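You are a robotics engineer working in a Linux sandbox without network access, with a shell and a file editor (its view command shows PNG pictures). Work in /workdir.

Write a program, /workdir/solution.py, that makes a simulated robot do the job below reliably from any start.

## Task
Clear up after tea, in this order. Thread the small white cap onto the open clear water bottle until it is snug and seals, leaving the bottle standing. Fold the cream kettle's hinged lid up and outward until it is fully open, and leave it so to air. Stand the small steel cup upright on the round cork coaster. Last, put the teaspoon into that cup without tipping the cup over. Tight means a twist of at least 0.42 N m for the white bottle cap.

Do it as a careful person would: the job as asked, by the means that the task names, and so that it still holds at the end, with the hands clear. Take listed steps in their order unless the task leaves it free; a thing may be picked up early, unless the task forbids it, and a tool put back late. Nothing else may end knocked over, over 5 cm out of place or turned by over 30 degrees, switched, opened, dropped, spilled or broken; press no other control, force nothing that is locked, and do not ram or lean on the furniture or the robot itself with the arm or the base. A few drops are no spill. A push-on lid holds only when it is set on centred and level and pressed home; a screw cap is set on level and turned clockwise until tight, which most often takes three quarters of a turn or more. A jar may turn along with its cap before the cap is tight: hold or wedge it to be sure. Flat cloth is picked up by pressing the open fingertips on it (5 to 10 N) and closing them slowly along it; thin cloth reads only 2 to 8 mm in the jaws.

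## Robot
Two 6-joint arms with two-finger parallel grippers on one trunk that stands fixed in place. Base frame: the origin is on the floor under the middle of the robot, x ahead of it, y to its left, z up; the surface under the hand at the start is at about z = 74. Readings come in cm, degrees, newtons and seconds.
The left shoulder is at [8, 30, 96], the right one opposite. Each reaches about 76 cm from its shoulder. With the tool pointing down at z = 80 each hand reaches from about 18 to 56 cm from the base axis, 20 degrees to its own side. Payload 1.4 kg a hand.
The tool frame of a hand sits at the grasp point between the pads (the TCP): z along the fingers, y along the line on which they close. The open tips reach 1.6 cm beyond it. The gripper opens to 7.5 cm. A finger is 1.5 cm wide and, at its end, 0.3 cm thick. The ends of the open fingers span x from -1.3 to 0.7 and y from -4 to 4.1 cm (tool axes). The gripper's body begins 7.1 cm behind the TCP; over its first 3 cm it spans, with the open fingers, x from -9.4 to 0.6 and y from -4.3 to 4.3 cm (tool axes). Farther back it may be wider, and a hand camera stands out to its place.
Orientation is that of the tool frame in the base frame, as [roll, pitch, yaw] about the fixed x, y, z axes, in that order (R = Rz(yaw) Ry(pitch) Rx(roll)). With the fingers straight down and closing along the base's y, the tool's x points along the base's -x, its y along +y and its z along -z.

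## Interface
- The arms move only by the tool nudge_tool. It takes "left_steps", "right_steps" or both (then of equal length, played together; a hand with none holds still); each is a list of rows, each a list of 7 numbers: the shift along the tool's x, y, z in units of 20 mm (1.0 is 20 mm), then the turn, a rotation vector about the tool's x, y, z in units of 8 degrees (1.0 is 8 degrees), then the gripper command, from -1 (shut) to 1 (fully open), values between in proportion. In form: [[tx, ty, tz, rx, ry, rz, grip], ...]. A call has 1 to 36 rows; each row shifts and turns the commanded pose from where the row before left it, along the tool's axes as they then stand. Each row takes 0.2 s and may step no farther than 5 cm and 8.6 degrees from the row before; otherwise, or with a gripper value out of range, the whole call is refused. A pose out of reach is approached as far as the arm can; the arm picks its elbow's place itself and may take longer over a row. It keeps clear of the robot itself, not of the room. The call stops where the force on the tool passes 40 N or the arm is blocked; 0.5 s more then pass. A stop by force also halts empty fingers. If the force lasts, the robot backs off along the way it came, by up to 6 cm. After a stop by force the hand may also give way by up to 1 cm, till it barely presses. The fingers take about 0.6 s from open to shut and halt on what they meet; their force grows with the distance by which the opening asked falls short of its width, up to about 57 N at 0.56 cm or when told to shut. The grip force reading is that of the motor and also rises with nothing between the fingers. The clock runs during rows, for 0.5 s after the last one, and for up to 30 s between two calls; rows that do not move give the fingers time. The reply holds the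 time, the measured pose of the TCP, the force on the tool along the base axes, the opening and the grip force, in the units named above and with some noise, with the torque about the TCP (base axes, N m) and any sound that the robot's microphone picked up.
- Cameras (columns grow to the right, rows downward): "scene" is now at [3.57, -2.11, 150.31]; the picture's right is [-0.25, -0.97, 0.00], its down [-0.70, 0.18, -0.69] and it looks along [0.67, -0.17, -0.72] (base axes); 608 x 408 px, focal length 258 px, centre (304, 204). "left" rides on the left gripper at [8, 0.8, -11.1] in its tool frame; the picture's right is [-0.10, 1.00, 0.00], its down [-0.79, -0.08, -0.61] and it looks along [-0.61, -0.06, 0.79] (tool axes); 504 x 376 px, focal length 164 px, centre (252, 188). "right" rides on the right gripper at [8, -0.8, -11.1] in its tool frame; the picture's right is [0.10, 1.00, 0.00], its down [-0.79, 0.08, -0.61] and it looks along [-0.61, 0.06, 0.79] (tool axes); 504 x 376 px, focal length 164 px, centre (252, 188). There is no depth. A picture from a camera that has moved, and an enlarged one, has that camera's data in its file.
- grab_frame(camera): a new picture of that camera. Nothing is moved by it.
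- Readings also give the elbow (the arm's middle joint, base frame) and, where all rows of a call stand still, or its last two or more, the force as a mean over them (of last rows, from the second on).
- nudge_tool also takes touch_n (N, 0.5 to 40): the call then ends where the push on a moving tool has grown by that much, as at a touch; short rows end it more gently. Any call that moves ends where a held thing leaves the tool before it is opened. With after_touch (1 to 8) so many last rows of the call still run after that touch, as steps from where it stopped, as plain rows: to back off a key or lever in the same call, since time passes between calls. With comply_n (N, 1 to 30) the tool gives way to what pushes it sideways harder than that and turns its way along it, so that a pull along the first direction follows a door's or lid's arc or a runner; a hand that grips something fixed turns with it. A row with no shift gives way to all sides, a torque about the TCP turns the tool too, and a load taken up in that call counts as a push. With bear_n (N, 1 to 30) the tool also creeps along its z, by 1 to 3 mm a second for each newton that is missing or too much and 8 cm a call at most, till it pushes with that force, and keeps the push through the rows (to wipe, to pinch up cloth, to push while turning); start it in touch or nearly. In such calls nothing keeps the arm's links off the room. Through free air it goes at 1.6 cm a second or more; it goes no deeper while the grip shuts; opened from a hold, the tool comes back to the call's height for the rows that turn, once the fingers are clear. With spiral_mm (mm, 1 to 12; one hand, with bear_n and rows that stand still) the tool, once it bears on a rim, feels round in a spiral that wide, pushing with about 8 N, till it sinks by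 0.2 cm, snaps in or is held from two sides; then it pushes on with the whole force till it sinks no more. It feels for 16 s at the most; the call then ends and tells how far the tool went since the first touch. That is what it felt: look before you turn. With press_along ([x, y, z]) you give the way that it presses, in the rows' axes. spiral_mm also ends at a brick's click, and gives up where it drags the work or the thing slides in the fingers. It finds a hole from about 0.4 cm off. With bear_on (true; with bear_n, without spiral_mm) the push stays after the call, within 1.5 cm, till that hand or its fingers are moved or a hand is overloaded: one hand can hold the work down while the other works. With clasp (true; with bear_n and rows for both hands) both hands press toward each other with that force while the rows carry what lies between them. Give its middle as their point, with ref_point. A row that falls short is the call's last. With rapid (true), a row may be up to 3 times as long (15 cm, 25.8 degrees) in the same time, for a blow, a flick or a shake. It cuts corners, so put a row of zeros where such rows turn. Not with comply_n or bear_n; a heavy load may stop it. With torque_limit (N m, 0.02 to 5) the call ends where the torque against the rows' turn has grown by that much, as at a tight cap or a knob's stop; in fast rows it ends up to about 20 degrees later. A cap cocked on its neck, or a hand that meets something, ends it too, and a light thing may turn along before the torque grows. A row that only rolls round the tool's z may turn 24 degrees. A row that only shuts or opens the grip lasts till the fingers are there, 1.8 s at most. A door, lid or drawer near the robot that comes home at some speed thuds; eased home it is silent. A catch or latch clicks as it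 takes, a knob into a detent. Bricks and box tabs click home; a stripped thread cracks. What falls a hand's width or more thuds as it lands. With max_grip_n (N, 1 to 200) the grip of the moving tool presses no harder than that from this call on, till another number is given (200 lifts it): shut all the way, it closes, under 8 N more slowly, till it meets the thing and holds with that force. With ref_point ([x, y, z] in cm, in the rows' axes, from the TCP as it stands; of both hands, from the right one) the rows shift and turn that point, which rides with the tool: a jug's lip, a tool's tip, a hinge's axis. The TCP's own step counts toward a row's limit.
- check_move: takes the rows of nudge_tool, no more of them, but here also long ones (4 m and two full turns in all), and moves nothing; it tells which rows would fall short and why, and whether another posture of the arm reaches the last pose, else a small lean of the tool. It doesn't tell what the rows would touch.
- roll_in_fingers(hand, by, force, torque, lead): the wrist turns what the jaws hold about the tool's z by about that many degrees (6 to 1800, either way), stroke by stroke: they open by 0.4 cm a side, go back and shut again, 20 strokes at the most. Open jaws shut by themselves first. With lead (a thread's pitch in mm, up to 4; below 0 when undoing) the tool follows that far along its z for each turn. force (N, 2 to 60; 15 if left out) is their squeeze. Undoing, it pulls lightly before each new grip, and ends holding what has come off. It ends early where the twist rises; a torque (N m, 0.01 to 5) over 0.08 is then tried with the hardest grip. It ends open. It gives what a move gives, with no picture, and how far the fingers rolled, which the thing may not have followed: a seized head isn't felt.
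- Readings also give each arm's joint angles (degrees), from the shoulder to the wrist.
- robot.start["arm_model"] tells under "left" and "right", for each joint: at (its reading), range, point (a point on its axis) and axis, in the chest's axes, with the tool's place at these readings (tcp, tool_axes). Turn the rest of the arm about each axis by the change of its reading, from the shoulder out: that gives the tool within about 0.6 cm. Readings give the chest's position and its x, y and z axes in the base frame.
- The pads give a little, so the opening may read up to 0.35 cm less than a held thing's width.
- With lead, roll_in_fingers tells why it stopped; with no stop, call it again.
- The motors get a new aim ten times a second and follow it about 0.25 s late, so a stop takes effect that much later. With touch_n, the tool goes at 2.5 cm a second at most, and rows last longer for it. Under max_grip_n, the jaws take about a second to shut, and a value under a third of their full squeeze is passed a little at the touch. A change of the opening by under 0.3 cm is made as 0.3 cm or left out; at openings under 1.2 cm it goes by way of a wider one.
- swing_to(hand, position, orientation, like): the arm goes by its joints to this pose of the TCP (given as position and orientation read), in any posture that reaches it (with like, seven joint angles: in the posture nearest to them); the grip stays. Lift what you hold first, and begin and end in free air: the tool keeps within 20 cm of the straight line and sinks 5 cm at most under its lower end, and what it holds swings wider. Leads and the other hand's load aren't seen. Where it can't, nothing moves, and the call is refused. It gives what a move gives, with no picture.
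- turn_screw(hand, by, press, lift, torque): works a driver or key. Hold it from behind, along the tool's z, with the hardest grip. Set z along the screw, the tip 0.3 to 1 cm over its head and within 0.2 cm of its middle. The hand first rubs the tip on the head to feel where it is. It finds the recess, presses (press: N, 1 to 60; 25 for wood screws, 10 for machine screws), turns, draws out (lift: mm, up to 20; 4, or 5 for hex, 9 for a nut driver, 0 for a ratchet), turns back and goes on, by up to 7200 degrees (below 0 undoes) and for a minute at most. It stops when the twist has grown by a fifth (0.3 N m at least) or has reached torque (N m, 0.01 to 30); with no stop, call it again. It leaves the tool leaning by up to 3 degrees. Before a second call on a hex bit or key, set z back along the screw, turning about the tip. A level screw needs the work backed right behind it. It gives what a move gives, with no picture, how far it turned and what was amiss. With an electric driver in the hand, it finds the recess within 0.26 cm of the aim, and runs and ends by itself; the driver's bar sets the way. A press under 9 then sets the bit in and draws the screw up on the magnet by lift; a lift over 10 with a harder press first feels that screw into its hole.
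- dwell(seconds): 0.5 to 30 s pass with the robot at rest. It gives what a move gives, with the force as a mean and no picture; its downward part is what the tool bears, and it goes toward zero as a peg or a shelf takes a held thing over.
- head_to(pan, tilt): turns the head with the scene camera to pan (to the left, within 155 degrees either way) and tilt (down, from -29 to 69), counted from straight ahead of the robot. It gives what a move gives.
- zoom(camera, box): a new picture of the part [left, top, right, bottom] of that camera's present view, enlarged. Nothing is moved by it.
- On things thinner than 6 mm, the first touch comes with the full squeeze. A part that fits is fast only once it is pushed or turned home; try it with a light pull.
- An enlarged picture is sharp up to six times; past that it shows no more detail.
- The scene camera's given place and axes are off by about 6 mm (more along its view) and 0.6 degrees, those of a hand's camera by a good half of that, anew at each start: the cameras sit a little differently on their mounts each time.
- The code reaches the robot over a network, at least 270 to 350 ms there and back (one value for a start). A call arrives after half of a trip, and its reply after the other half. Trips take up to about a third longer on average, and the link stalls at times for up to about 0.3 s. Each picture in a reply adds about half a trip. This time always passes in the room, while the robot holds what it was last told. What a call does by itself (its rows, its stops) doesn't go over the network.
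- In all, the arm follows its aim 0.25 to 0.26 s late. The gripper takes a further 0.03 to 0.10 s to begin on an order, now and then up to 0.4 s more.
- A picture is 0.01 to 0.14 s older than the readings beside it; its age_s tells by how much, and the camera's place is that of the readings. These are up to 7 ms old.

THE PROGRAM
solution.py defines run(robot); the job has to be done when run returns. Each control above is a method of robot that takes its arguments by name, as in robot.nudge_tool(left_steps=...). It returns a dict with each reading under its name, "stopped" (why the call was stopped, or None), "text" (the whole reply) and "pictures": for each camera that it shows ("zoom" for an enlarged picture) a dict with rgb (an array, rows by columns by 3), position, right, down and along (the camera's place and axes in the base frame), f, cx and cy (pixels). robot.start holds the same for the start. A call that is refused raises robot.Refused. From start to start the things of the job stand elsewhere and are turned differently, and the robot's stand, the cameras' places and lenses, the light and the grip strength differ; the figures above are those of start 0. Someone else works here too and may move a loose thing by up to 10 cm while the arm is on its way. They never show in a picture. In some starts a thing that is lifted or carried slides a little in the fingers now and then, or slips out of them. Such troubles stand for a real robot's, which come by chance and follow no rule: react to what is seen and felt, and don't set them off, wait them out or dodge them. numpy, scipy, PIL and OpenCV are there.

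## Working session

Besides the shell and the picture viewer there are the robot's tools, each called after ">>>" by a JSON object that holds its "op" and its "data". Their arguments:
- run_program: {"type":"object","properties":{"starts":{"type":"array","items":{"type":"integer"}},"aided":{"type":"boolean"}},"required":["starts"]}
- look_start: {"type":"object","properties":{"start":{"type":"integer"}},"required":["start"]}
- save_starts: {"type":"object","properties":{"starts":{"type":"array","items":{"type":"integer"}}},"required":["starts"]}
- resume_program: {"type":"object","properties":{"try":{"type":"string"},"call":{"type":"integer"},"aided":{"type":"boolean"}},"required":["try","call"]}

Start 0 reads:
time_s: 0.0
left_position: [39.4, 29.99, 88.69]
left_orientation: [179.4, -0.8, 179.5]
left_force: [-0.4, 0.1, 0.9]
left_ft_torque: [0.03, 0.02, 0.0]
left_finger_gap: 7.5
left_finger_force: 0.1
left_joint angles: [0.4, 26.7, 0.0, 93.0, 61.1, 90.6, -0.2]
left_elbow: [19.89, 29.89, 119.59]
right_position: [39.59, -30.13, 88.46]
right_orientation: [179.9, -0.2, 180.0]
right_force: [0.3, -0.7, 0.9]
right_ft_torque: [0.01, -0.02, -0.02]
right_finger_gap: 7.5
right_finger_force: 0.1
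right_joint angles: [-0.2, 26.7, 0.0, 93.4, 60.0, 89.9, -0.2]
right_elbow: [19.92, -30.09, 119.61]
chest position: [-0.0, 0.01, 96.0]
chest axes: [[1.0, 0.0, 0.0], [0.0, 1.0, 0.0], [0.0, 0.0, 1.0]]
head pan, tilt: [-14.5, 46.2]
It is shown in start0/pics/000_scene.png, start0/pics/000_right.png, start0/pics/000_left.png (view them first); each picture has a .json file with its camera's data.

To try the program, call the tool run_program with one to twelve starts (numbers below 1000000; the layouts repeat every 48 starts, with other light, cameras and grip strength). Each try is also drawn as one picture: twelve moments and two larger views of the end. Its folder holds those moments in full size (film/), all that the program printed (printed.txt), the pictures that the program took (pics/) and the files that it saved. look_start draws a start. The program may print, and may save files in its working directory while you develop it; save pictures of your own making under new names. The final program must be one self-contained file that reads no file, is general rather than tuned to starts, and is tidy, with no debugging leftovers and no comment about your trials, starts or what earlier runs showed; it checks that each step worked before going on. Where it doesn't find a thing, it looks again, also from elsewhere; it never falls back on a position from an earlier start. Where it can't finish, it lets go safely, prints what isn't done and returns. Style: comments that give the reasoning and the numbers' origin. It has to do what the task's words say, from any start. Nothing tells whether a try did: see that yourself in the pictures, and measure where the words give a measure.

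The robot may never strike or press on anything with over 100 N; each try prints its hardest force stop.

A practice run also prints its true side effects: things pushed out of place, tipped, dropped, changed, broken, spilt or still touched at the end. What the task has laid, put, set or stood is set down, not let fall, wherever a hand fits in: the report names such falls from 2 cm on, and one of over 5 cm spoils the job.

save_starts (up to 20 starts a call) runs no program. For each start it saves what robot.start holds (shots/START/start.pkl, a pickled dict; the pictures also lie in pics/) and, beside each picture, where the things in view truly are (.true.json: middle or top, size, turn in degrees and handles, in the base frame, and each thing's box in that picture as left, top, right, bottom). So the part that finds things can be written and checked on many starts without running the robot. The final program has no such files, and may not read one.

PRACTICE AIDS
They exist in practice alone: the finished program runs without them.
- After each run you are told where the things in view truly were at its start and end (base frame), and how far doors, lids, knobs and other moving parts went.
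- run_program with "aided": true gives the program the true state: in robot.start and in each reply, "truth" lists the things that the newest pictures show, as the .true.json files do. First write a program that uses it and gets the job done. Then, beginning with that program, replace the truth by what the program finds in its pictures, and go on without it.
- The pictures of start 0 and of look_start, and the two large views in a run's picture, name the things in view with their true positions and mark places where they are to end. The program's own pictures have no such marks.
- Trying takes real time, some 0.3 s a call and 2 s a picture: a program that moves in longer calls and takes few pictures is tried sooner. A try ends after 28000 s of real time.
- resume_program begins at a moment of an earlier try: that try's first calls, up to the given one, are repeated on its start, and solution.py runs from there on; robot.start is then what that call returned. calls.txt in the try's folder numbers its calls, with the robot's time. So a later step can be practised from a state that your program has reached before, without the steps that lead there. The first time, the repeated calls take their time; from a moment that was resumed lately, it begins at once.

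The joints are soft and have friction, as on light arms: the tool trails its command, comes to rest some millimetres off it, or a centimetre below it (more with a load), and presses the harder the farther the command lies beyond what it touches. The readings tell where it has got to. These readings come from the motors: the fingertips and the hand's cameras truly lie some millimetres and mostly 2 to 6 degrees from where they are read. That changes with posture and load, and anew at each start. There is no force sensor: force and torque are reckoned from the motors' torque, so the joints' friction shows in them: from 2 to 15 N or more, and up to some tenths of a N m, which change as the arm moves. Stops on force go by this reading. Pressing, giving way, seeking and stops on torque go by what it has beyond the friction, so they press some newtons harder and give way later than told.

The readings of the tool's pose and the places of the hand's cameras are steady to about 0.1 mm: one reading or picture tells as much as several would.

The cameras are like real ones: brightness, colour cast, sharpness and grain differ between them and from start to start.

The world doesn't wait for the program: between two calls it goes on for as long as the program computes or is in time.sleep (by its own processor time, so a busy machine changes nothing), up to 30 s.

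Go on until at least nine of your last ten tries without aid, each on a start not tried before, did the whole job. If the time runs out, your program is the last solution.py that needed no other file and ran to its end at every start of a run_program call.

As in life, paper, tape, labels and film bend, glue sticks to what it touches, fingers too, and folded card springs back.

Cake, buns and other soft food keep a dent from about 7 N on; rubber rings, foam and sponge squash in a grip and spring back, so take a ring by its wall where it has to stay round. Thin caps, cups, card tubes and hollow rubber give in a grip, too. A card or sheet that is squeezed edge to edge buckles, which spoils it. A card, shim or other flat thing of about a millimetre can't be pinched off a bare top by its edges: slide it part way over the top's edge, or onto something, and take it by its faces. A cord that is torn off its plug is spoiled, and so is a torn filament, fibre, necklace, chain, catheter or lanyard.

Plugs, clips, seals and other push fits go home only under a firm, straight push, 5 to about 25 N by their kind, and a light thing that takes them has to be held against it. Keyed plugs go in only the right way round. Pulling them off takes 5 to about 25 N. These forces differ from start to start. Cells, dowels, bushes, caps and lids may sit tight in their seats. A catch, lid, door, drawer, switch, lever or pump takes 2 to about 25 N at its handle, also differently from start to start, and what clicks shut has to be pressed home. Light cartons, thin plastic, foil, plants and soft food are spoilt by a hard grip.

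```bash
cd /workdir; ls -laR . | head -50; cat start0/pics/*.json; nproc; free -g; python3 -V; pip list 2>/dev/null
```

```text
.:
total 16
drwxr-xr-x  4 agent agent 4096 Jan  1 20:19 .
drwxr-xr-x 22 root  root  4096 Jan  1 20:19 ..
drwxr-xr-x  2 agent agent 4096 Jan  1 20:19 pics
drwxr-xr-x  3 agent agent 4096 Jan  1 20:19 start0

./pics:
total 8
drwxr-xr-x 2 agent agent 4096 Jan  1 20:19 .
drwxr-xr-x 4 agent agent 4096 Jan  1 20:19 ..

./start0:
total 12
drwxr-xr-x 3 agent agent 4096 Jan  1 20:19 .
drwxr-xr-x 4 agent agent 4096 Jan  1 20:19 ..
drwxr-xr-x 2 agent agent 4096 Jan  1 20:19 pics

./start0/pics:
total 884
drwxr-xr-x 2 agent agent   4096 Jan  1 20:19 .
drwxr-xr-x 3 agent agent   4096 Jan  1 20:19 ..
-rw-r--r-- 1 agent agent    195 Jan  1  1970 000_left.json
-rw-r--r-- 1 agent agent 251331 Jan  1  1970 000_left.png
-rw-r--r-- 1 agent agent    196 Jan  1  1970 000_right.json
-rw-r--r-- 1 agent agent 280969 Jan  1  1970 000_right.png
-rw-r--r-- 1 agent agent    195 Jan  1  1970 000_scene.json
-rw-r--r-- 1 agent agent 346293 Jan  1  1970 000_scene.png
{"position": [31.68, 30.81, 99.89], "right": [0.108, 0.9941, 0.0103], "down": [0.7939, -0.0925, 0.6009], "along": [0.5983, -0.0567, -0.7993], "f": 164.3, "cx": 252.0, "cy": 188.0, "age_s": 0.083}{"position": [31.48, -30.97, 99.52], "right": [-0.0964, 0.9954, 0.0033], "down": [0.7882, 0.0744, 0.6109], "along": [0.6078, 0.0614, -0.7917], "f": 164.3, "cx": 252.0, "cy": 188.0, "age_s": 0.091}{"position": [3.57, -2.11, 150.31], "right": [-0.2506, -0.9681, 0.0], "down": [-0.6991, 0.181, -0.6918], "along": [0.6697, -0.1734, -0.7221], "f": 258.5, "cx": 304.0, "cy": 204.0, "age_s": 0.088}2
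               total        used        free      shared  buff/cache   available
Mem:               3           0           3           0           0           3
Swap:              0           0           0
Python 3.13.15
```

View /workdir/start0/pics/000_scene.png

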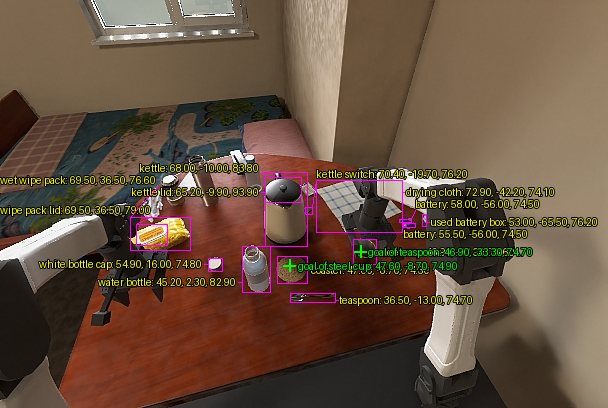

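View /workdir/start0/pics/000_right.png

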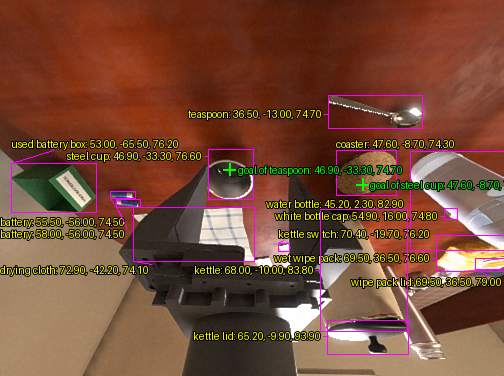

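View /workdir/start0/pics/000_left.png

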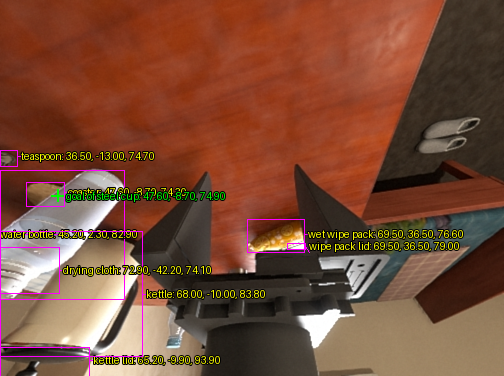

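>>> {"op": "save_starts", "data": {"starts": [0,1,2,3,4,5,6,7,8,9,10,11,12,13,14,15,16,17,18,19]}}

```text
shots/0: start.pkl, pics/000_scene.true.json, pics/000_right.true.json, pics/000_left.true.json
shots/1: start.pkl, pics/000_scene.true.json, pics/000_right.true.json, pics/000_left.true.json
shots/2: start.pkl, pics/000_scene.true.json, pics/000_right.true.json, pics/000_left.true.json
shots/3: start.pkl, pics/000_scene.true.json, pics/000_right.true.json, pics/000_left.true.json
shots/4: start.pkl, pics/000_scene.true.json, pics/000_right.true.json, pics/000_left.true.json
shots/5: start.pkl, pics/000_scene.true.json, pics/000_right.true.json, pics/000_left.true.json
shots/6: start.pkl, pics/000_scene.true.json, pics/000_right.true.json, pics/000_left.true.json
shots/7: start.pkl, pics/000_scene.true.json, pics/000_right.true.json, pics/000_left.true.json
shots/8: start.pkl, pics/000_scene.true.json, pics/000_right.true.json, pics/000_left.true.json
shots/9: start.pkl, pics/000_scene.true.json, pics/000_right.true.json, pics/000_left.true.json
shots/10: start.pkl, pics/000_scene.true.json, pics/000_right.true.json, pics/000_left.true.json
shots/11: start.pkl, pics/000_scene.true.json, pics/000_right.true.json, pics/000_left.true.json
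shots/12: start.pkl, pics/000_scene.true.json, pics/000_right.true.json, pics/000_left.true.json
shots/13: start.pkl, pics/000_scene.true.json, pics/000_right.true.json, pics/000_left.true.json
shots/14: start.pkl, pics/000_scene.true.json, pics/000_right.true.json, pics/000_left.true.json
shots/15: start.pkl, pics/000_scene.true.json, pics/000_right.true.json, pics/000_left.true.json
shots/16: start.pkl, pics/000_scene.true.json, pics/000_right.true.json, pics/000_left.true.json
shots/17: start.pkl, pics/000_scene.true.json, pics/000_right.true.json, pics/000_left.true.json
shots/18: start.pkl, pics/000_scene.true.json, pics/000_right.true.json, pics/000_left.true.json
shots/19: start.pkl, pics/000_scene.true.json, pics/000_right.true.json, pics/000_left.true.json
```

>>> {"op": "look_start", "data": {"start": 1}}

```text
time_s: 0.0
left_position: [30.57, 30.05, 88.49]
left_orientation: [-179.7, 0.0, 180.0]
left_force: [-0.7, -0.5, -0.5]
left_ft_torque: [-0.01, 0.02, 0.03]
left_finger_gap: 7.49
left_finger_force: 0.1
left_joint angles: [-0.3, 7.9, 0.0, 118.3, 53.8, 89.7, -0.3]
left_elbow: [11.61, 30.0, 122.21]
right_position: [39.37, -30.01, 88.49]
right_orientation: [179.6, -0.8, -179.9]
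right_force: [-0.1, -0.4, 0.7]
right_ft_torque: [0.0, 0.01, 0.03]
right_finger_gap: 7.49
right_finger_force: 0.1
right_joint angles: [-0.2, 26.8, 0.0, 93.3, 60.6, 89.6, -0.3]
right_elbow: [19.89, -30.01, 119.58]
chest position: [0.0, -0.01, 96.01]
chest axes: [[1.0, 0.0, 0.0], [0.0, 1.0, 0.0], [0.0, 0.0, 1.0]]
head pan, tilt: [-2.4, 53.3]
pictures: runs/002_start1/pics/000_scene.png, runs/002_start1/pics/000_right.png, runs/002_start1/pics/000_left.png
```

```bash
cd /workdir; ls shots/0 shots/0/pics; cat shots/0/pics/000_scene.true.json; echo; python3 -c "
import pickle
d=pickle.load(open('shots/0/start.pkl','rb'))
for k,v in d.items():
    if k=='pictures':
        for c,p in v.items(): print(c,{a:(b if a!='rgb' else b.shape) for a,b in p.items()})
    else: print(k,repr(v))
"; python3 -c "
import numpy,scipy,cv2,PIL;print(numpy.__version__,scipy.__version__,cv2.__version__,PIL.__version__)"; python3 -c "import matplotlib"; python3 -c "import torch"; python3 -c "import sklearn"; which gcc g++ cc
```

```text
shots/0:
pics
start.pkl

shots/0/pics:
000_left.json
000_left.png
000_left.true.json
000_right.json
000_right.png
000_right.true.json
000_scene.json
000_scene.png
000_scene.true.json
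{"time_s": 0.0, "things": [{"name": "water bottle", "centre": [45.2, 2.3, 82.9], "size": [6.9, 6.7, 17.9], "yaw": 82.0, "tilt": 0, "foot_top_z": [74.0, 91.9], "box": [242, 246, 270, 292]}, {"name": "kettle lid", "centre": [65.2, -9.9, 93.9], "handles": [[63.6, -10.0, 96.2]], "moves": "turns", "axis": [0.0, 1.0, 0.0], "pivot": [71.1, -10.0, 93.9], "now": -0.0, "shut_open": [0.0, 82.0], "box": [265, 177, 301, 202]}, {"name": "steel cup", "centre": [46.9, -33.3, 76.6], "size": [7.4, 7.2, 5.2], "yaw": 36.0, "tilt": 0, "foot_top_z": [74.0, 79.2], "box": [353, 239, 376, 264]}, {"name": "coaster", "centre": [47.6, -8.7, 74.3], "size": [10.0, 10.0, 0.6], "yaw": 169.0, "tilt": 0, "foot_top_z": [74.0, 74.6], "box": [277, 256, 307, 283]}, {"name": "teaspoon", "centre": [36.5, -13.0, 74.7], "size": [14.0, 2.9, 1.4], "yaw": 81.0, "tilt": 0, "foot_top_z": [74.0, 75.4], "handles": [[36.2, -14.9, 74.7]], "box": [290, 293, 335, 302]}, {"name": "white bottle cap", "centre": [54.9, 16.0, 74.8], "size": [4.3, 4.3, 1.7], "yaw": -180.0, "tilt": 0, "foot_top_z": [74.0, 75.7], "box": [208, 258, 222, 271]}, {"name": "wipe pack lid", "centre": [69.5, 36.5, 79.0], "handles": [[72.5, 37.7, 79.0]], "moves": "turns", "axis": [0.37, -0.93, 0.0], "pivot": [66.9, 35.5, 78.9], "now": -0.0, "shut_open": [0.0, 150.0], "box": [136, 224, 167, 245]}, {"name": "wet wipe pack", "centre": [69.5, 36.5, 76.6], "size": [21.6, 11.8, 5.1], "yaw": 112.0, "tilt": 0, "foot_top_z": [74.0, 79.1], "box": [130, 217, 190, 250]}, {"name": "battery", "centre": [55.5, -56.0, 74.5], "size": [4.4, 1.0, 1.0], "yaw": 90.0, "tilt": 0, "foot_top_z": [74.0, 75.0], "box": [403, 223, 415, 227]}, {"name": "battery", "centre": [58.0, -56.0, 74.5], "size": [4.4, 1.0, 1.0], "yaw": -100.0, "tilt": 0, "foot_top_z": [74.0, 75.0], "box": [399,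 219, 411, 222]}, {"name": "kettle switch", "centre": [70.4, -19.7, 76.2], "handles": [[70.7, -20.1, 76.6]], "moves": "turns", "axis": [0.87, 0.5, 0.0], "pivot": [68.5, -16.3, 76.2], "now": -0.0, "shut_open": [0.0, 14.0], "box": [305, 207, 312, 214]}, {"name": "kettle", "centre": [68.0, -10.0, 83.8], "size": [21.9, 15.6, 19.6], "yaw": 0.0, "tilt": 0, "foot_top_z": [74.0, 93.6], "handles": [[77.4, -10.0, 85.3]], "box": [265, 172, 307, 246]}, {"name": "drying cloth", "centre": [72.9, -42.2, 74.1], "corners": [[62.7, -57.2, 74.1], [88.2, -52.1, 74.3], [83.5, -26.3, 74.2], [57.9, -31.3, 74.5]], "top_z": 74.5, "own_corners": [[83.5, -26.3, 74.2], [57.9, -31.3, 74.5], [62.7, -57.2, 74.1], [88.2, -52.1, 74.3]], "lies_open": 1.0, "box": [316, 180, 402, 232]}, {"name": "used battery box", "centre": [53.0, -65.5, 76.2], "size": [8.0, 6.0, 4.5], "yaw": -180.0, "tilt": 0, "foot_top_z": [74.0, 78.5], "box": [422, 214, 426, 226]}]}
stopped None
text 'time_s: 0.0\nleft_position: [39.4, 29.99, 88.69]\nleft_orientation: [179.4, -0.8, 179.5]\nleft_force: [-0.4, 0.1, 0.9]\nleft_ft_torque: [0.03, 0.02, 0.0]\nleft_finger_gap: 7.5\nleft_finger_force: 0.1\nleft_joint angles: [0.4, 26.7, 0.0, 93.0, 61.1, 90.6, -0.2]\nleft_elbow: [19.89, 29.89, 119.59]\nright_position: [39.59, -30.13, 88.46]\nright_orientation: [179.9, -0.2, 180.0]\nright_force: [0.3, -0.7, 0.9]\nright_ft_torque: [0.01, -0.02, -0.02]\nright_finger_gap: 7.5\nright_finger_force: 0.1\nright_joint angles: [-0.2, 26.7, 0.0, 93.4, 60.0, 89.9, -0.2]\nright_elbow: [19.92, -30.09, 119.61]\nchest position: [-0.0, 0.01, 96.0]\nchest axes: [[1.0, 0.0, 0.0], [0.0, 1.0, 0.0], [0.0, 0.0, 1.0]]\nhead pan, tilt: [-14.5, 46.2]'
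time_s 0.0
left_position [39.4, 29.99, 88.69]
left_orientation [179.4, -0.8, 179.5]
left_force [-0.4, 0.1, 0.9]
left_ft_torque [0.03, 0.02, 0.0]
left_finger_gap 7.5
left_finger_force 0.1
left_joint angles [0.4, 26.7, 0.0, 93.0, 61.1, 90.6, -0.2]
left_elbow [19.89, 29.89, 119.59]
right_position [39.59, -30.13, 88.46]
right_orientation [179.9, -0.2, 180.0]
right_force [0.3, -0.7, 0.9]
right_ft_torque [0.01, -0.02, -0.02]
right_finger_gap 7.5
right_finger_force 0.1
right_joint angles [-0.2, 26.7, 0.0, 93.4, 60.0, 89.9, -0.2]
right_elbow [19.92, -30.09, 119.61]
chest position [-0.0, 0.01, 96.0]
chest axes [[1.0, 0.0, 0.0], [0.0, 1.0, 0.0], [0.0, 0.0, 1.0]]
head pan, tilt [-14.5, 46.2]
scene {'position': array([  3.57,  -2.11, 150.31]), 'right': array([-0.2506, -0.9681,  0.    ]), 'down': array([-0.6991,  0.181 , -0.6918]), 'along': array([ 0.6697, -0.1734, -0.7221]), 'f': 258.5, 'cx': 304.0, 'cy': 204.0, 'age_s': 0.088, 'rgb': (408, 608, 3)}
right {'position': array([ 31.48, -30.97,  99.52]), 'right': array([-0.0964,  0.9954,  0.0033]), 'down': array([0.7882, 0.0744, 0.6109]), 'along': array([ 0.6078,  0.0614, -0.7917]), 'f': 164.3, 'cx': 252.0, 'cy': 188.0, 'age_s': 0.091, 'rgb': (376, 504, 3)}
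left {'position': array([31.68, 30.81, 99.89]), 'right': array([0.108 , 0.9941, 0.0103]), 'down': array([ 0.7939, -0.0925,  0.6009]), 'along': array([ 0.5983, -0.0567, -0.7993]), 'f': 164.3, 'cx': 252.0, 'cy': 188.0, 'age_s': 0.083, 'rgb': (376, 504, 3)}
arm_model {'left': {'at': [0.36, 26.73, 0.0, 92.97, 61.1, 90.6, -0.18], 'range': [[-148.0, 173.0], [-88.0, 118.0], [0.0, 0.0], [2.0, 175.0], [-88.0, 88.0], [2.0, 178.0], [-118.0, 118.0]], 'point': [[6.0, 30.0, -4.09], [8.0, 29.98, 0.0], [8.0, 29.98, 0.0], [19.88, 29.91, 23.58], [44.13, 29.76, 16.65], [47.98, 29.73, 9.2], [43.98, 29.8, 5.72]], 'axis': [[0.0, 0.0, -1.0], [0.0063, 1.0, 0.0], [0.0, 0.0, 0.0], [0.0063, 1.0, 0.0], [0.0063, 1.0, 0.0], [0.9999, -0.0063, -0.0139], [0.0138, -0.0106, 0.9998]], 'slides': [False, False, False, False, False, False, False], 'tcp': [39.4, 29.98, -7.31], 'tool_axes': [[-0.9999, 0.0095, 0.0139], [0.0097, 0.9999, 0.0104], [-0.0138, 0.0106, -0.9998]]}, 'right': {'at': [-0.25, 26.72, 0.0, 93.4, 60.04, 89.87, -0.23], 'range': [[-148.0, 173.0], [-88.0, 118.0], [0.0, 0.0], [2.0, 175.0], [-88.0, 88.0], [2.0, 178.0], [-118.0, 118.0]], 'point': [[6.0, -30.0, -4.09], [8.0, -30.01, 0.0], [8.0, -30.01, 0.0], [19.87, -30.06, 23.58], [44.07, -30.16, 16.48], [48.0, -30.18, 9.06], [44.04, -30.16, 5.55]], 'axis': [[0.0, 0.0, 1.0], [0.0043, 1.0, 0.0], [0.0, 0.0, 0.0], [0.0043, 1.0, 0.0], [0.0043, 1.0, 0.0], [-1.0, 0.0043, 0.0029], [-0.0029, 0.0023, -1.0]], 'slides': [False, False, False, False, False, False, False], 'tcp': [39.6, -30.12, -7.54], 'tool_axes': [[-1.0, 0.0002, 0.0029], [0.0002, 1.0, 0.0023], [-0.0029, 0.0023, -1.0]]}}
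2.3.5 1.16.1 4.12.0 12.3.0Traceback (most recent call last):
  File "<string>", line 1, in <module>
    import matplotlib
ModuleNotFoundError: No module named 'matplotlib'
Traceback (most recent call last):
  File "<string>", line 1, in <module>
    import torch
ModuleNotFoundError: No module named 'torch'
Traceback (most recent call last):
  File "<string>", line 1, in <module>
    import sklearn
ModuleNotFoundError: No module named 'sklearn'
which: no gcc in (/usr/local/sbin:/usr/local/bin:/usr/sbin:/usr/bin:/sbin:/bin)
which: no g++ in (/usr/local/sbin:/usr/local/bin:/usr/sbin:/usr/bin:/sbin:/bin)
which: no cc in (/usr/local/sbin:/usr/local/bin:/usr/sbin:/usr/bin:/sbin:/bin)
```

View /workdir/runs/002_start1/pics/000_scene.png

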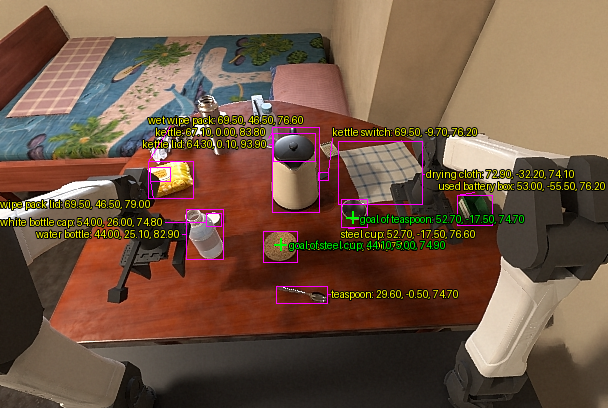

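>>> {"op": "save_starts", "data": {"starts": [20,21,22,23,24,25,26,27,28,29,30,31,32,33,34,35]}}

```text
shots/20: start.pkl, pics/000_scene.true.json, pics/000_right.true.json, pics/000_left.true.json
shots/21: start.pkl, pics/000_scene.true.json, pics/000_right.true.json, pics/000_left.true.json
shots/22: start.pkl, pics/000_scene.true.json, pics/000_right.true.json, pics/000_left.true.json
shots/23: start.pkl, pics/000_scene.true.json, pics/000_right.true.json, pics/000_left.true.json
shots/24: start.pkl, pics/000_scene.true.json, pics/000_right.true.json, pics/000_left.true.json
shots/25: start.pkl, pics/000_scene.true.json, pics/000_right.true.json, pics/000_left.true.json
shots/26: start.pkl, pics/000_scene.true.json, pics/000_right.true.json, pics/000_left.true.json
shots/27: start.pkl, pics/000_scene.true.json, pics/000_right.true.json, pics/000_left.true.json
shots/28: start.pkl, pics/000_scene.true.json, pics/000_right.true.json, pics/000_left.true.json
shots/29: start.pkl, pics/000_scene.true.json, pics/000_right.true.json, pics/000_left.true.json
shots/30: start.pkl, pics/000_scene.true.json, pics/000_right.true.json, pics/000_left.true.json
shots/31: start.pkl, pics/000_scene.true.json, pics/000_right.true.json, pics/000_left.true.json
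shots/32: start.pkl, pics/000_scene.true.json, pics/000_right.true.json, pics/000_left.true.json
shots/33: start.pkl, pics/000_scene.true.json, pics/000_right.true.json, pics/000_left.true.json
shots/34: start.pkl, pics/000_scene.true.json, pics/000_right.true.json, pics/000_left.true.json
shots/35: start.pkl, pics/000_scene.true.json, pics/000_right.true.json, pics/000_left.true.json
```

```bash
cd /workdir; mkdir -p dev; cat > dev/tab.py <<'E'
import json,glob,pickle,numpy as np
def truth(s):
    T={}
    for c in ['scene','left','right']:
        for t in json.load(open(f'shots/{s}/pics/000_{c}.true.json'))['things']:
            T.setdefault(t['name'],t)
    return T
if __name__=='__main__':
  for s in range(36):
    T=truth(s); d=pickle.load(open(f'shots/{s}/start.pkl','rb'))
    o=f'{s:2d} '
    for n,k in [('water bottle','B'),('white bottle cap','c'),('kettle','K'),('steel cup','U'),('coaster','O'),('teaspoon','S')]:
        t=T.get(n)
        o+=f"{k}({t['centre'][0]:.0f},{t['centre'][1]:.0f}"+(f",{t['yaw']:.0f}" if k in 'KS' else '')+") " if t else f'{k}None '
    l=T.get('kettle lid'); o+=f"ax{l['axis'][:2]} z{T['water bottle']['foot_top_z']} L{np.round(d['left_position'])} R{np.round(d['right_position'])} {d['head pan, tilt']} f{d['pictures']['scene']['f']} {d['pictures']['left']['f']}"
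    print(o)
  names={}
  for s in range(36):
    for n,t in truth(s).items(): names.setdefault(n,[]).append(t)
  for n,l in names.items():
    print(n,len(l),set(tuple(t.get('size',())) for t in l), set(t.get('tilt') for t in l))
E
python3 dev/tab.py
python3 - <<'E'
import pickle,numpy as np
from PIL import Image
for k in range(2):
  im=Image.new('RGB',(608*3,408*3))
  for i in range(9):
    d=pickle.load(open(f'/workdir/shots/{k*9+i}/start.pkl','rb'))
    im.paste(Image.fromarray(d['pictures']['scene']['rgb']),(608*(i%3),408*(i//3)))
  im.save(f'/workdir/dev/m{k}.png')
E
```

```text
 0 B(45,2) c(55,16) K(68,-10,0) U(47,-33) O(48,-9) S(36,-13,81) ax[0.0, 1.0] z[74.0, 91.9] L[39. 30. 89.] R[ 40. -30.  88.] [-14.5, 46.2] f258.5 164.3
 1 B(44,25) c(54,26) K(67,0,0) U(53,-18) O(44,5) S(30,-0,-108) ax[0.0, 1.0] z[74.0, 91.9] L[31. 30. 88.] R[ 39. -30.  88.] [-2.4, 53.3] f285.5 164.3
 2 B(56,4) c(55,16) K(68,-10,0) U(53,-29) O(47,-14) S(33,-14,62) ax[0.0, 1.0] z[74.0, 91.9] L[40. 30. 88.] R[ 39. -30.  88.] [-3.7, 53.7] f294.2 164.3
 3 B(41,9) c(39,19) K(66,10,45) U(56,-23) O(51,-5) S(43,-16,101) ax[-0.71, 0.71] z[74.0, 91.9] L[40. 30. 89.] R[ 40. -30.  88.] [-16.8, 61.1] f293.8 164.3
 4 B(40,24) c(51,26) K(64,0,0) U(35,-18) O(45,1) S(31,-4,39) ax[0.0, 1.0] z[74.0, 91.9] L[31. 30. 89.] R[ 40. -30.  88.] [-6.0, 59.4] f281.8 164.3
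 5 B(39,9) c(51,21) K(64,-5,0) U(45,-28) O(45,-6) S(28,-7,84) ax[0.0, 1.0] z[74.0, 91.9] L[40. 30. 89.] R[ 40. -30.  88.] [7.4, 55.6] f268.1 164.3
 6 B(50,15) c(62,21) K(75,-5,0) U(47,-22) O(52,-4) S(34,-10,67) ax[0.0, 1.0] z[74.0, 91.9] L[40. 30. 88.] R[ 40. -30.  87.] [6.6, 54.6] f263.1 164.3
 7 B(48,19) c(59,21) K(72,-5,0) U(57,-26) O(55,-2) S(30,-10,-151) ax[0.0, 1.0] z[74.0, 91.9] L[40. 30. 88.] R[ 40. -30.  87.] [-16.8, 51.9] f240.4 164.3
 8 B(58,13) c(51,25) K(64,-1,0) U(55,-21) O(44,-6) S(34,-3,82) ax[0.0, 1.0] z[74.0, 91.9] L[40. 30. 89.] R[ 40. -30.  88.] [7.2, 54.2] f255.0 164.3
 9 B(42,16) c(51,18) K(64,-8,0) U(41,-25) O(42,-8) S(30,4,118) ax[0.0, 1.0] z[74.0, 91.9] L[40. 30. 88.] R[ 39. -30.  88.] [-14.4, 61.2] f241.7 164.3
10 B(60,11) c(56,21) K(69,-5,0) U(42,-21) O(50,-4) S(29,2,52) ax[0.0, 1.0] z[74.0, 91.9] L[40. 30. 89.] R[ 40. -30.  87.] [2.3, 54.3] f312.5 164.3
11 B(40,19) c(51,19) K(64,-7,0) U(43,-36) O(42,-3) S(31,-2,69) ax[0.0, 1.0] z[74.0, 91.9] L[40. 30. 89.] R[ 40. -30.  88.] [-3.4, 54.5] f287.2 164.3
12 B(62,18) c(57,26) K(70,0,0) U(52,-16) O(51,4) S(37,1,-101) ax[0.0, 1.0] z[74.0, 91.9] L[40. 30. 89.] R[ 40. -30.  88.] [-9.6, 57.3] f286.3 164.3
13 B(48,10) c(62,21) K(75,-5,0) U(58,-14) O(57,-1) S(34,-7,-164) ax[0.0, 1.0] z[74.0, 91.9] L[40. 30. 89.] R[ 40. -30.  88.] [22.6, 55.4] f244.9 164.3
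14 B(42,22) c(56,21) K(69,-5,0) U(49,-25) O(48,5) S(31,-15,61) ax[0.0, 1.0] z[74.0, 91.9] L[40. 30. 89.] R[ 40. -30.  89.] [12.4, 56.5] f301.5 164.3
15 B(50,18) c(60,16) K(73,-10,0) U(56,-38) O(44,-7) S(36,-20,14) ax[0.0, 1.0] z[74.0, 91.9] L[40. 30. 89.] R[ 40. -30.  88.] [2.3, 53.2] f302.5 164.3
16 B(43,23) c(56,25) K(69,-1,0) U(47,-15) O(49,3) S(36,-6,-83) ax[0.0, 1.0] z[74.0, 91.9] L[31. 30. 88.] R[ 40. -30.  88.] [0.4, 52.1] f283.1 164.3
17 B(35,6) c(51,18) K(64,-8,0) U(52,-24) O(44,-11) S(32,-9,83) ax[0.0, 1.0] z[74.0, 91.9] L[40. 30. 89.] R[ 40. -30.  88.] [7.4, 57.6] f311.8 164.3
18 B(54,11) c(62,16) K(75,-10,0) U(57,-30) O(54,-14) S(38,-6,166) ax[0.0, 1.0] z[74.0, 91.9] L[40. 30. 89.] R[ 40. -30.  88.] [-2.8, 52.2] f248.2 164.3
19 B(50,9) c(60,16) K(73,-10,0) U(51,-29) O(54,-10) S(40,-10,-146) ax[0.0, 1.0] z[74.0, 91.9] L[40. 30. 88.] R[ 40. -30.  88.] [-25.5, 59.1] f247.0 164.3
20 B(46,-0) c(51,16) K(64,-10,0) U(53,-36) O(44,-13) S(33,-16,90) ax[0.0, 1.0] z[74.0, 91.9] L[40. 30. 89.] R[ 40. -30.  88.] [-10.3, 47.6] f285.5 164.3
21 B(45,7) c(39,19) K(67,10,45) U(59,-21) O(50,-3) S(34,-6,-58) ax[-0.71, 0.71] z[74.0, 91.9] L[40. 30. 88.] R[ 40. -30.  88.] [1.9, 60.5] f242.9 164.3
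22 B(54,9) c(56,21) K(69,-5,0) U(48,-34) O(49,-10) S(36,-4,-86) ax[0.0, 1.0] z[74.0, 91.9] L[40. 30. 88.] R[ 40. -30.  88.] [-12.7, 44.5] f245.9 164.3
23 B(59,8) c(56,18) K(69,-8,0) U(49,-31) O(50,-10) S(32,-12,95) ax[0.0, 1.0] z[74.0, 91.9] L[40. 30. 88.] R[ 40. -30.  88.] [-11.7, 47.3] f260.3 164.3
24 B(48,11) c(61,21) K(74,-5,0) U(50,-31) O(52,-0) S(36,-4,33) ax[0.0, 1.0] z[74.0, 91.9] L[39. 30. 89.] R[ 39. -30.  88.] [1.2, 50.7] f300.0 164.3
25 B(58,9) c(51,21) K(64,-5,0) U(50,-24) O(44,-6) S(28,7,-163) ax[0.0, 1.0] z[74.0, 91.9] L[40. 30. 89.] R[ 40. -30.  88.] [9.1, 51.6] f259.3 164.3
26 B(35,8) c(54,21) K(68,-5,0) U(45,-28) O(48,4) S(36,-10,-77) ax[0.0, 1.0] z[74.0, 91.9] L[40. 30. 89.] R[ 40. -30.  88.] [1.5, 53.5] f270.0 164.3
27 B(46,15) c(55,16) K(68,-10,0) U(50,-34) O(46,-14) S(30,2,96) ax[0.0, 1.0] z[74.0, 91.9] L[40. 30. 89.] R[ 40. -30.  88.] [-4.4, 50.9] f228.3 164.3
28 B(28,14) c(48,21) K(61,-5,0) U(42,-28) O(42,-6) S(28,-1,-113) ax[0.0, 1.0] z[74.0, 91.9] L[40. 30. 89.] R[ 40. -30.  88.] [-8.6, 53.1] f233.8 164.3
29 B(35,20) c(51,26) K(64,0,0) U(57,-21) O(46,4) S(32,12,-7) ax[0.0, 1.0] z[74.0, 91.9] L[40. 30. 88.] R[ 39. -30.  88.] [14.8, 58.3] f254.1 164.3
30 B(57,12) c(59,21) K(72,-5,0) U(42,-23) O(40,-1) S(32,-15,-104) ax[0.0, 1.0] z[74.0, 91.9] L[40. 30. 89.] R[ 40. -30.  87.] [8.7, 51.5] f235.9 164.3
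31 B(49,11) c(58,21) K(71,-5,0) U(56,-26) O(53,-11) S(37,-6,55) ax[0.0, 1.0] z[74.0, 91.9] L[40. 30. 88.] R[ 40. -30.  88.] [-16.6, 53.3] f286.1 164.3
32 B(62,11) c(61,21) K(74,-5,0) U(51,-29) O(53,-4) S(43,-10,-92) ax[0.0, 1.0] z[74.0, 91.9] L[40. 30. 89.] R[ 40. -30.  88.] [-11.6, 42.2] f260.3 164.3
33 B(38,16) c(56,26) K(69,0,0) U(40,-24) O(50,4) S(35,-0,62) ax[0.0, 1.0] z[74.0, 91.9] L[40. 30. 88.] R[ 40. -30.  88.] [-12.1, 52.9] f308.7 164.3
34 B(46,22) c(56,20) K(69,-6,0) U(41,-20) O(49,-7) S(37,-4,68) ax[0.0, 1.0] z[74.0, 91.9] L[40. 30. 89.] R[ 39. -30.  89.] [-0.5, 47.9] f228.8 164.3
35 B(27,10) c(46,20) K(59,-6,0) U(36,-22) O(39,4) S(25,-10,40) ax[0.0, 1.0] z[74.0, 91.9] L[40. 30. 89.] R[ 40. -30.  88.] [-8.7, 60.5] f268.0 164.3
water bottle 36 {(6.9, 6.7, 17.9)} {0}
kettle lid 36 {()} {None}
steel cup 36 {(7.4, 7.2, 5.2)} {0}
coaster 36 {(10.0, 10.0, 0.6)} {0}
teaspoon 36 {(14.0, 2.9, 1.4)} {0}
white bottle cap 36 {(4.3, 4.3, 1.7)} {0}
wipe pack lid 35 {()} {None}
wet wipe pack 35 {(21.6, 11.8, 5.1)} {0}
battery 30 {(4.4, 1.0, 1.0)} {0}
kettle switch 34 {()} {None}
kettle 36 {(21.9, 15.6, 19.6)} {0}
drying cloth 26 {()} {None}
used battery box 33 {(8.0, 6.0, 4.5)} {0}
steel flask 2 {(6.4, 6.4, 21.3)} {0}
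blue bottle cap 2 {(3.6, 3.6, 1.6)} {0}
frosted bottle 2 {(6.0, 6.0, 16.3)} {0}
white strainer collar 2 {(6.4, 6.2, 3.7)} {180}
crumpled wipe 2 {()} {None}
```

View /workdir/dev/m0.png

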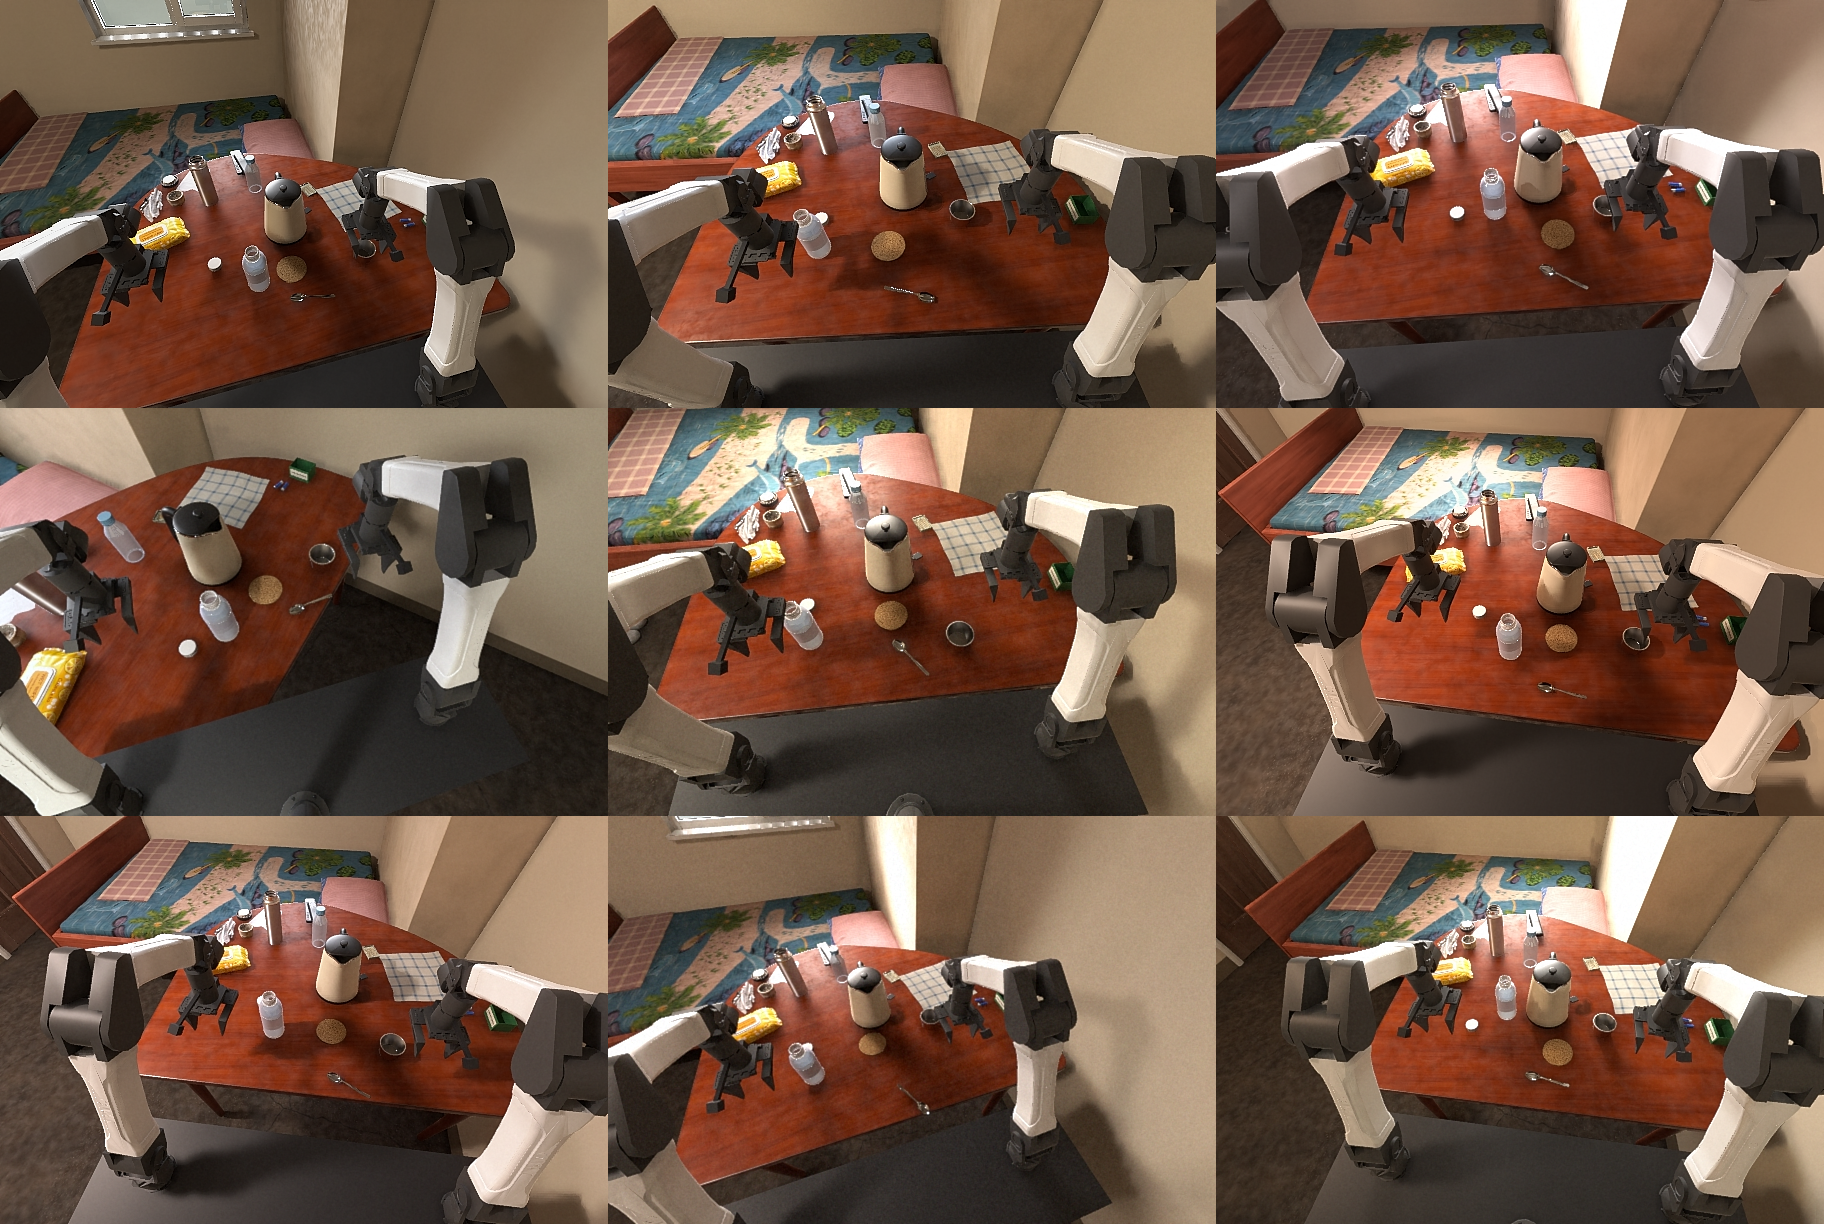

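```bash
cd /workdir; cat > solution.py <<'E'
import numpy as np, time
from PIL import Image
def run(robot):
    s=robot.start
    P=s['pictures']['scene']
    for t in s['truth']:
        print(t)
    print([m for m in dir(robot) if not m.startswith('_')])
    r=robot.head_to(pan=-5,tilt=52)
    print(r['text'], r.keys(), r['pictures'].keys())
    r=robot.grab_frame(camera='scene')
    print(r['text'], r.keys())
    for t in r['truth']:
        if t['name'] in ('water bottle','kettle','steel cup','coaster','teaspoon','white bottle cap'):
            b=t['box']; c=[(b[0]+b[2])/2,(b[1]+b[3])/2]; h=max(b[3]-b[1],(b[2]-b[0])/1.49,50)/2*1.25
            z=robot.zoom(camera='scene',box=[c[0]-h*1.49,c[1]-h,c[0]+h*1.49,c[1]+h])
            p=z['pictures']['zoom']
            print(t['name'],z['text'],{k:(v if k!='rgb' else v.shape) for k,v in p.items()}, z.keys())
    z=robot.zoom(camera='right',box=[150,100,350,300]); p=z['pictures']['zoom']
    print({k:(v if k!='rgb' else v.shape) for k,v in p.items()})
    r=robot.check_move(left_steps=[[0,0,-5,0,0,0,1],[-30,0,0,0,0,0,1]])
    print(r)
    t=time.time()
    r=robot.nudge_tool(left_steps=[[0,0,-1,0,0,0,1]]*5)
    print(r['text'],r['pictures'].keys(),time.time()-t)
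E
```

```text
(no output)
```

>>> {"op": "run_program", "data": {"starts": [1], "aided": true}}

```text
start 1: the program crashed; ended at 2 s after 2 calls; force stops 0; side effects: none; picture: runs/004_start1/film.png
truly, at the start (base frame, cm): water bottle middle [44.0, 25.1, 82.9], turned -85.0 degrees; kettle lid middle [64.3, 0.1, 93.9], turned to -0.0 degrees (shut 0.0, open 82.0); steel cup middle [52.7, -17.5, 76.6], turned -128.0 degrees; coaster middle [44.1, 5.0, 74.3], turned -13.0 degrees; teaspoon middle [29.6, -0.5, 74.7], turned -108.0 degrees; battery middle [55.5, -46.0, 74.5], turned 90.0 degrees; white bottle cap middle [54.0, 26.0, 74.8], turned -180.0 degrees; battery middle [58.0, -46.0, 74.5], turned -100.0 degrees; used battery box middle [53.0, -55.5, 76.2], turned -180.0 degrees; drying cloth middle [72.9, -32.2, 74.1], its own corners [[83.5, -16.3, 74.2], [57.9, -21.3, 74.5], [62.7, -47.2, 74.1], [88.2, -42.1, 74.3]], 100% lying open; kettle switch middle [69.5, -9.7, 76.2], turned to -0.0 degrees (shut 0.0, open 14.0); kettle middle [67.1, 0.0, 83.8], turned 0.0 degrees; wipe pack lid middle [69.5, 46.5, 79.0], turned to -0.0 degrees (shut 0.0, open 150.0); wet wipe pack middle [69.5, 46.5, 76.6], turned 112.0 degrees
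truly, at the end (base frame, cm): water bottle middle [44.0, 25.1, 82.9], turned -85.0 degrees; kettle lid middle [64.3, 0.1, 93.9], turned to -0.0 degrees (shut 0.0, open 82.0); steel cup middle [52.7, -17.5, 76.6], turned -128.0 degrees; coaster middle [44.1, 5.0, 74.3], turned -13.0 degrees; teaspoon middle [29.6, -0.5, 74.7], turned -108.0 degrees; battery middle [55.5, -46.0, 74.5], turned 90.0 degrees; white bottle cap middle [54.0, 26.0, 74.8], turned -180.0 degrees; battery middle [58.0, -46.0, 74.5], turned -100.0 degrees; used battery box middle [53.0, -55.5, 76.2], turned -180.0 degrees; drying cloth middle [72.9, -32.2, 74.1], its own corners [[83.5, -16.3, 74.2], [57.9, -21.3, 74.5], [62.7, -47.2, 74.1], [88.2, -42.1, 74.3]], 100% lying open; kettle switch middle [69.5, -9.7, 76.2], turned to -0.0 degrees (shut 0.0, open 14.0); kettle middle [67.1, 0.0, 83.8], turned 0.0 degrees; wipe pack lid middle [69.5, 46.5, 79.0], turned to -0.0 degrees (shut 0.0, open 150.0); wet wipe pack middle [69.5, 46.5, 76.6], turned 112.0 degrees
truly, parts that move: kettle lid turns from 0 (shut) to 82 (open) degrees: -0 at the start, -0 to -0 on the way, -0 at the end; kettle switch turns from 0 (shut) to 14 (open) degrees: -0 at the start, -0 to -0 on the way, -0 at the end; wipe pack lid turns from 0 (shut) to 150 (open) degrees: -0 at the start, -0 to -0 on the way, -0 at the end
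, [57.9, -21.3, 74.5]], 'top_z': 74.5, 'own_corners': [[83.5, -16.3, 74.2], [57.9, -21.3, 74.5], [62.7, -47.2, 74.1], [88.2, -42.1, 74.3]], 'lies_open': 1.0}
{'name': 'kettle switch', 'centre': [69.5, -9.7, 76.2], 'handles': [[69.8, -10.1, 76.6]], 'moves': 'turns', 'axis': [0.87, 0.5, 0.0], 'pivot': [67.6, -6.3, 76.2], 'now': -0.0, 'shut_open': [0.0, 14.0]}
{'name': 'kettle', 'centre': [67.1, 0.0, 83.8], 'size': [21.9, 15.6, 19.6], 'yaw': 0.0, 'tilt': 0, 'foot_top_z': [74.0, 93.6], 'handles': [[76.5, 0.0, 85.3]]}
{'name': 'wipe pack lid', 'centre': [69.5, 46.5, 79.0], 'handles': [[72.5, 47.7, 79.0]], 'moves': 'turns', 'axis': [0.37, -0.93, 0.0], 'pivot': [66.9, 45.5, 78.9], 'now': -0.0, 'shut_open': [0.0, 150.0]}
{'name': 'wet wipe pack', 'centre': [69.5, 46.5, 76.6], 'size': [21.6, 11.8, 5.1], 'yaw': 112.0, 'tilt': 0, 'foot_top_z': [74.0, 79.1]}
['Refused', 'start']
time_s: 1.2
left_position: [30.57, 30.06, 88.49]
left_orientation: [-179.7, 0.1, 180.0]
left_force: [-0.2, 0.1, 0.2]
left_ft_torque: [0.02, -0.01, -0.01]
left_finger_gap: 7.49
left_finger_force: 0.1
left_joint angles: [-0.3, 7.9, 0.0, 118.3, 53.8, 89.7, -0.3]
left_elbow: [11.61, 30.0, 122.21]
right_position: [39.37, -30.02, 88.49]
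right_orientation: [179.6, -0.8, -179.9]
right_force: [-0.1, -0.2, 0.3]
right_ft_torque: [0.02, 0.01, -0.02]
right_finger_gap: 7.49
right_finger_force: 0.1
right_joint angles: [-0.2, 26.8, 0.0, 93.3, 60.6, 89.6, -0.3]
right_elbow: [19.89, -30.01, 119.58]
chest position: [0.0, -0.01, 96.01]
chest axes: [[1.0, 0.0, 0.0], [0.0, 1.0, 0.0], [0.0, 0.0, 1.0]]
head pan, tilt: [-5.0, 52.1] dict_keys(['stopped', 'text', 'time_s', 'left_position', 'left_orientation', 'left_force', 'left_ft_torque', 'left_finger_gap', 'left_finger_force', 'left_joint angles', 'left_elbow', 'right_position', 'right_orientation', 'right_force', 'right_ft_torque', 'right_finger_gap', 'right_finger_force', 'right_joint angles', 'right_elbow', 'chest position', 'chest axes', 'head pan, tilt', 'truth', 'pictures']) dict_keys([])
taken dict_keys(['stopped', 'text', 'taken', 'truth', 'pictures'])
Traceback (most recent call last):
  File "solution.py", line 15, in run
    b=t['box']; c=[(b[0]+b[2])/2,(b[1]+b[3])/2]; h=max(b[3]-b[1],(b[2]-b[0])/1.49,50)/2*1.25
      ~^^^^^^^
KeyError: 'box'
```

```bash
cd /workdir; cat > solution.py <<'E'
import numpy as np, time
from PIL import Image
def proj(P,X):
    d=np.asarray(X,float)-P['position']; z=d@P['along']
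    return np.array([P['cx']+P['f']*(d@P['right'])/z,P['cy']+P['f']*(d@P['down'])/z])
def run(robot):
    r=robot.head_to(pan=-5,tilt=52)
    r=robot.grab_frame(camera='scene'); P=r['pictures']['scene']
    for t in r['truth']:
        if t['name'] in ('water bottle','kettle','steel cup','coaster','teaspoon','white bottle cap','kettle lid'):
            c=proj(P,t['centre']); h=50 if t['name']=='kettle' else 34
            z=robot.zoom(camera='scene',box=[c[0]-h*1.49,c[1]-h,c[0]+h*1.49,c[1]+h])
            p=z['pictures']['zoom']
            print(t['name'],z['text'],{k:(v if k!='rgb' else v.shape) for k,v in p.items()}, list(z.keys()))
    z=robot.zoom(camera='right',box=[150,100,350,300]); p=z['pictures']['zoom']
    print({k:(v if k!='rgb' else v.shape) for k,v in p.items()})
    r=robot.check_move(left_steps=[[0,0,-5,0,0,0,1],[-30,0,0,0,0,0,1]])
    print(r)
    t=time.time()
    r=robot.nudge_tool(left_steps=[[0,0,-1,0,0,0,1]]*5)
    print(r['text'],r['pictures'].keys(),time.time()-t)
E
```

```text
(no output)
```

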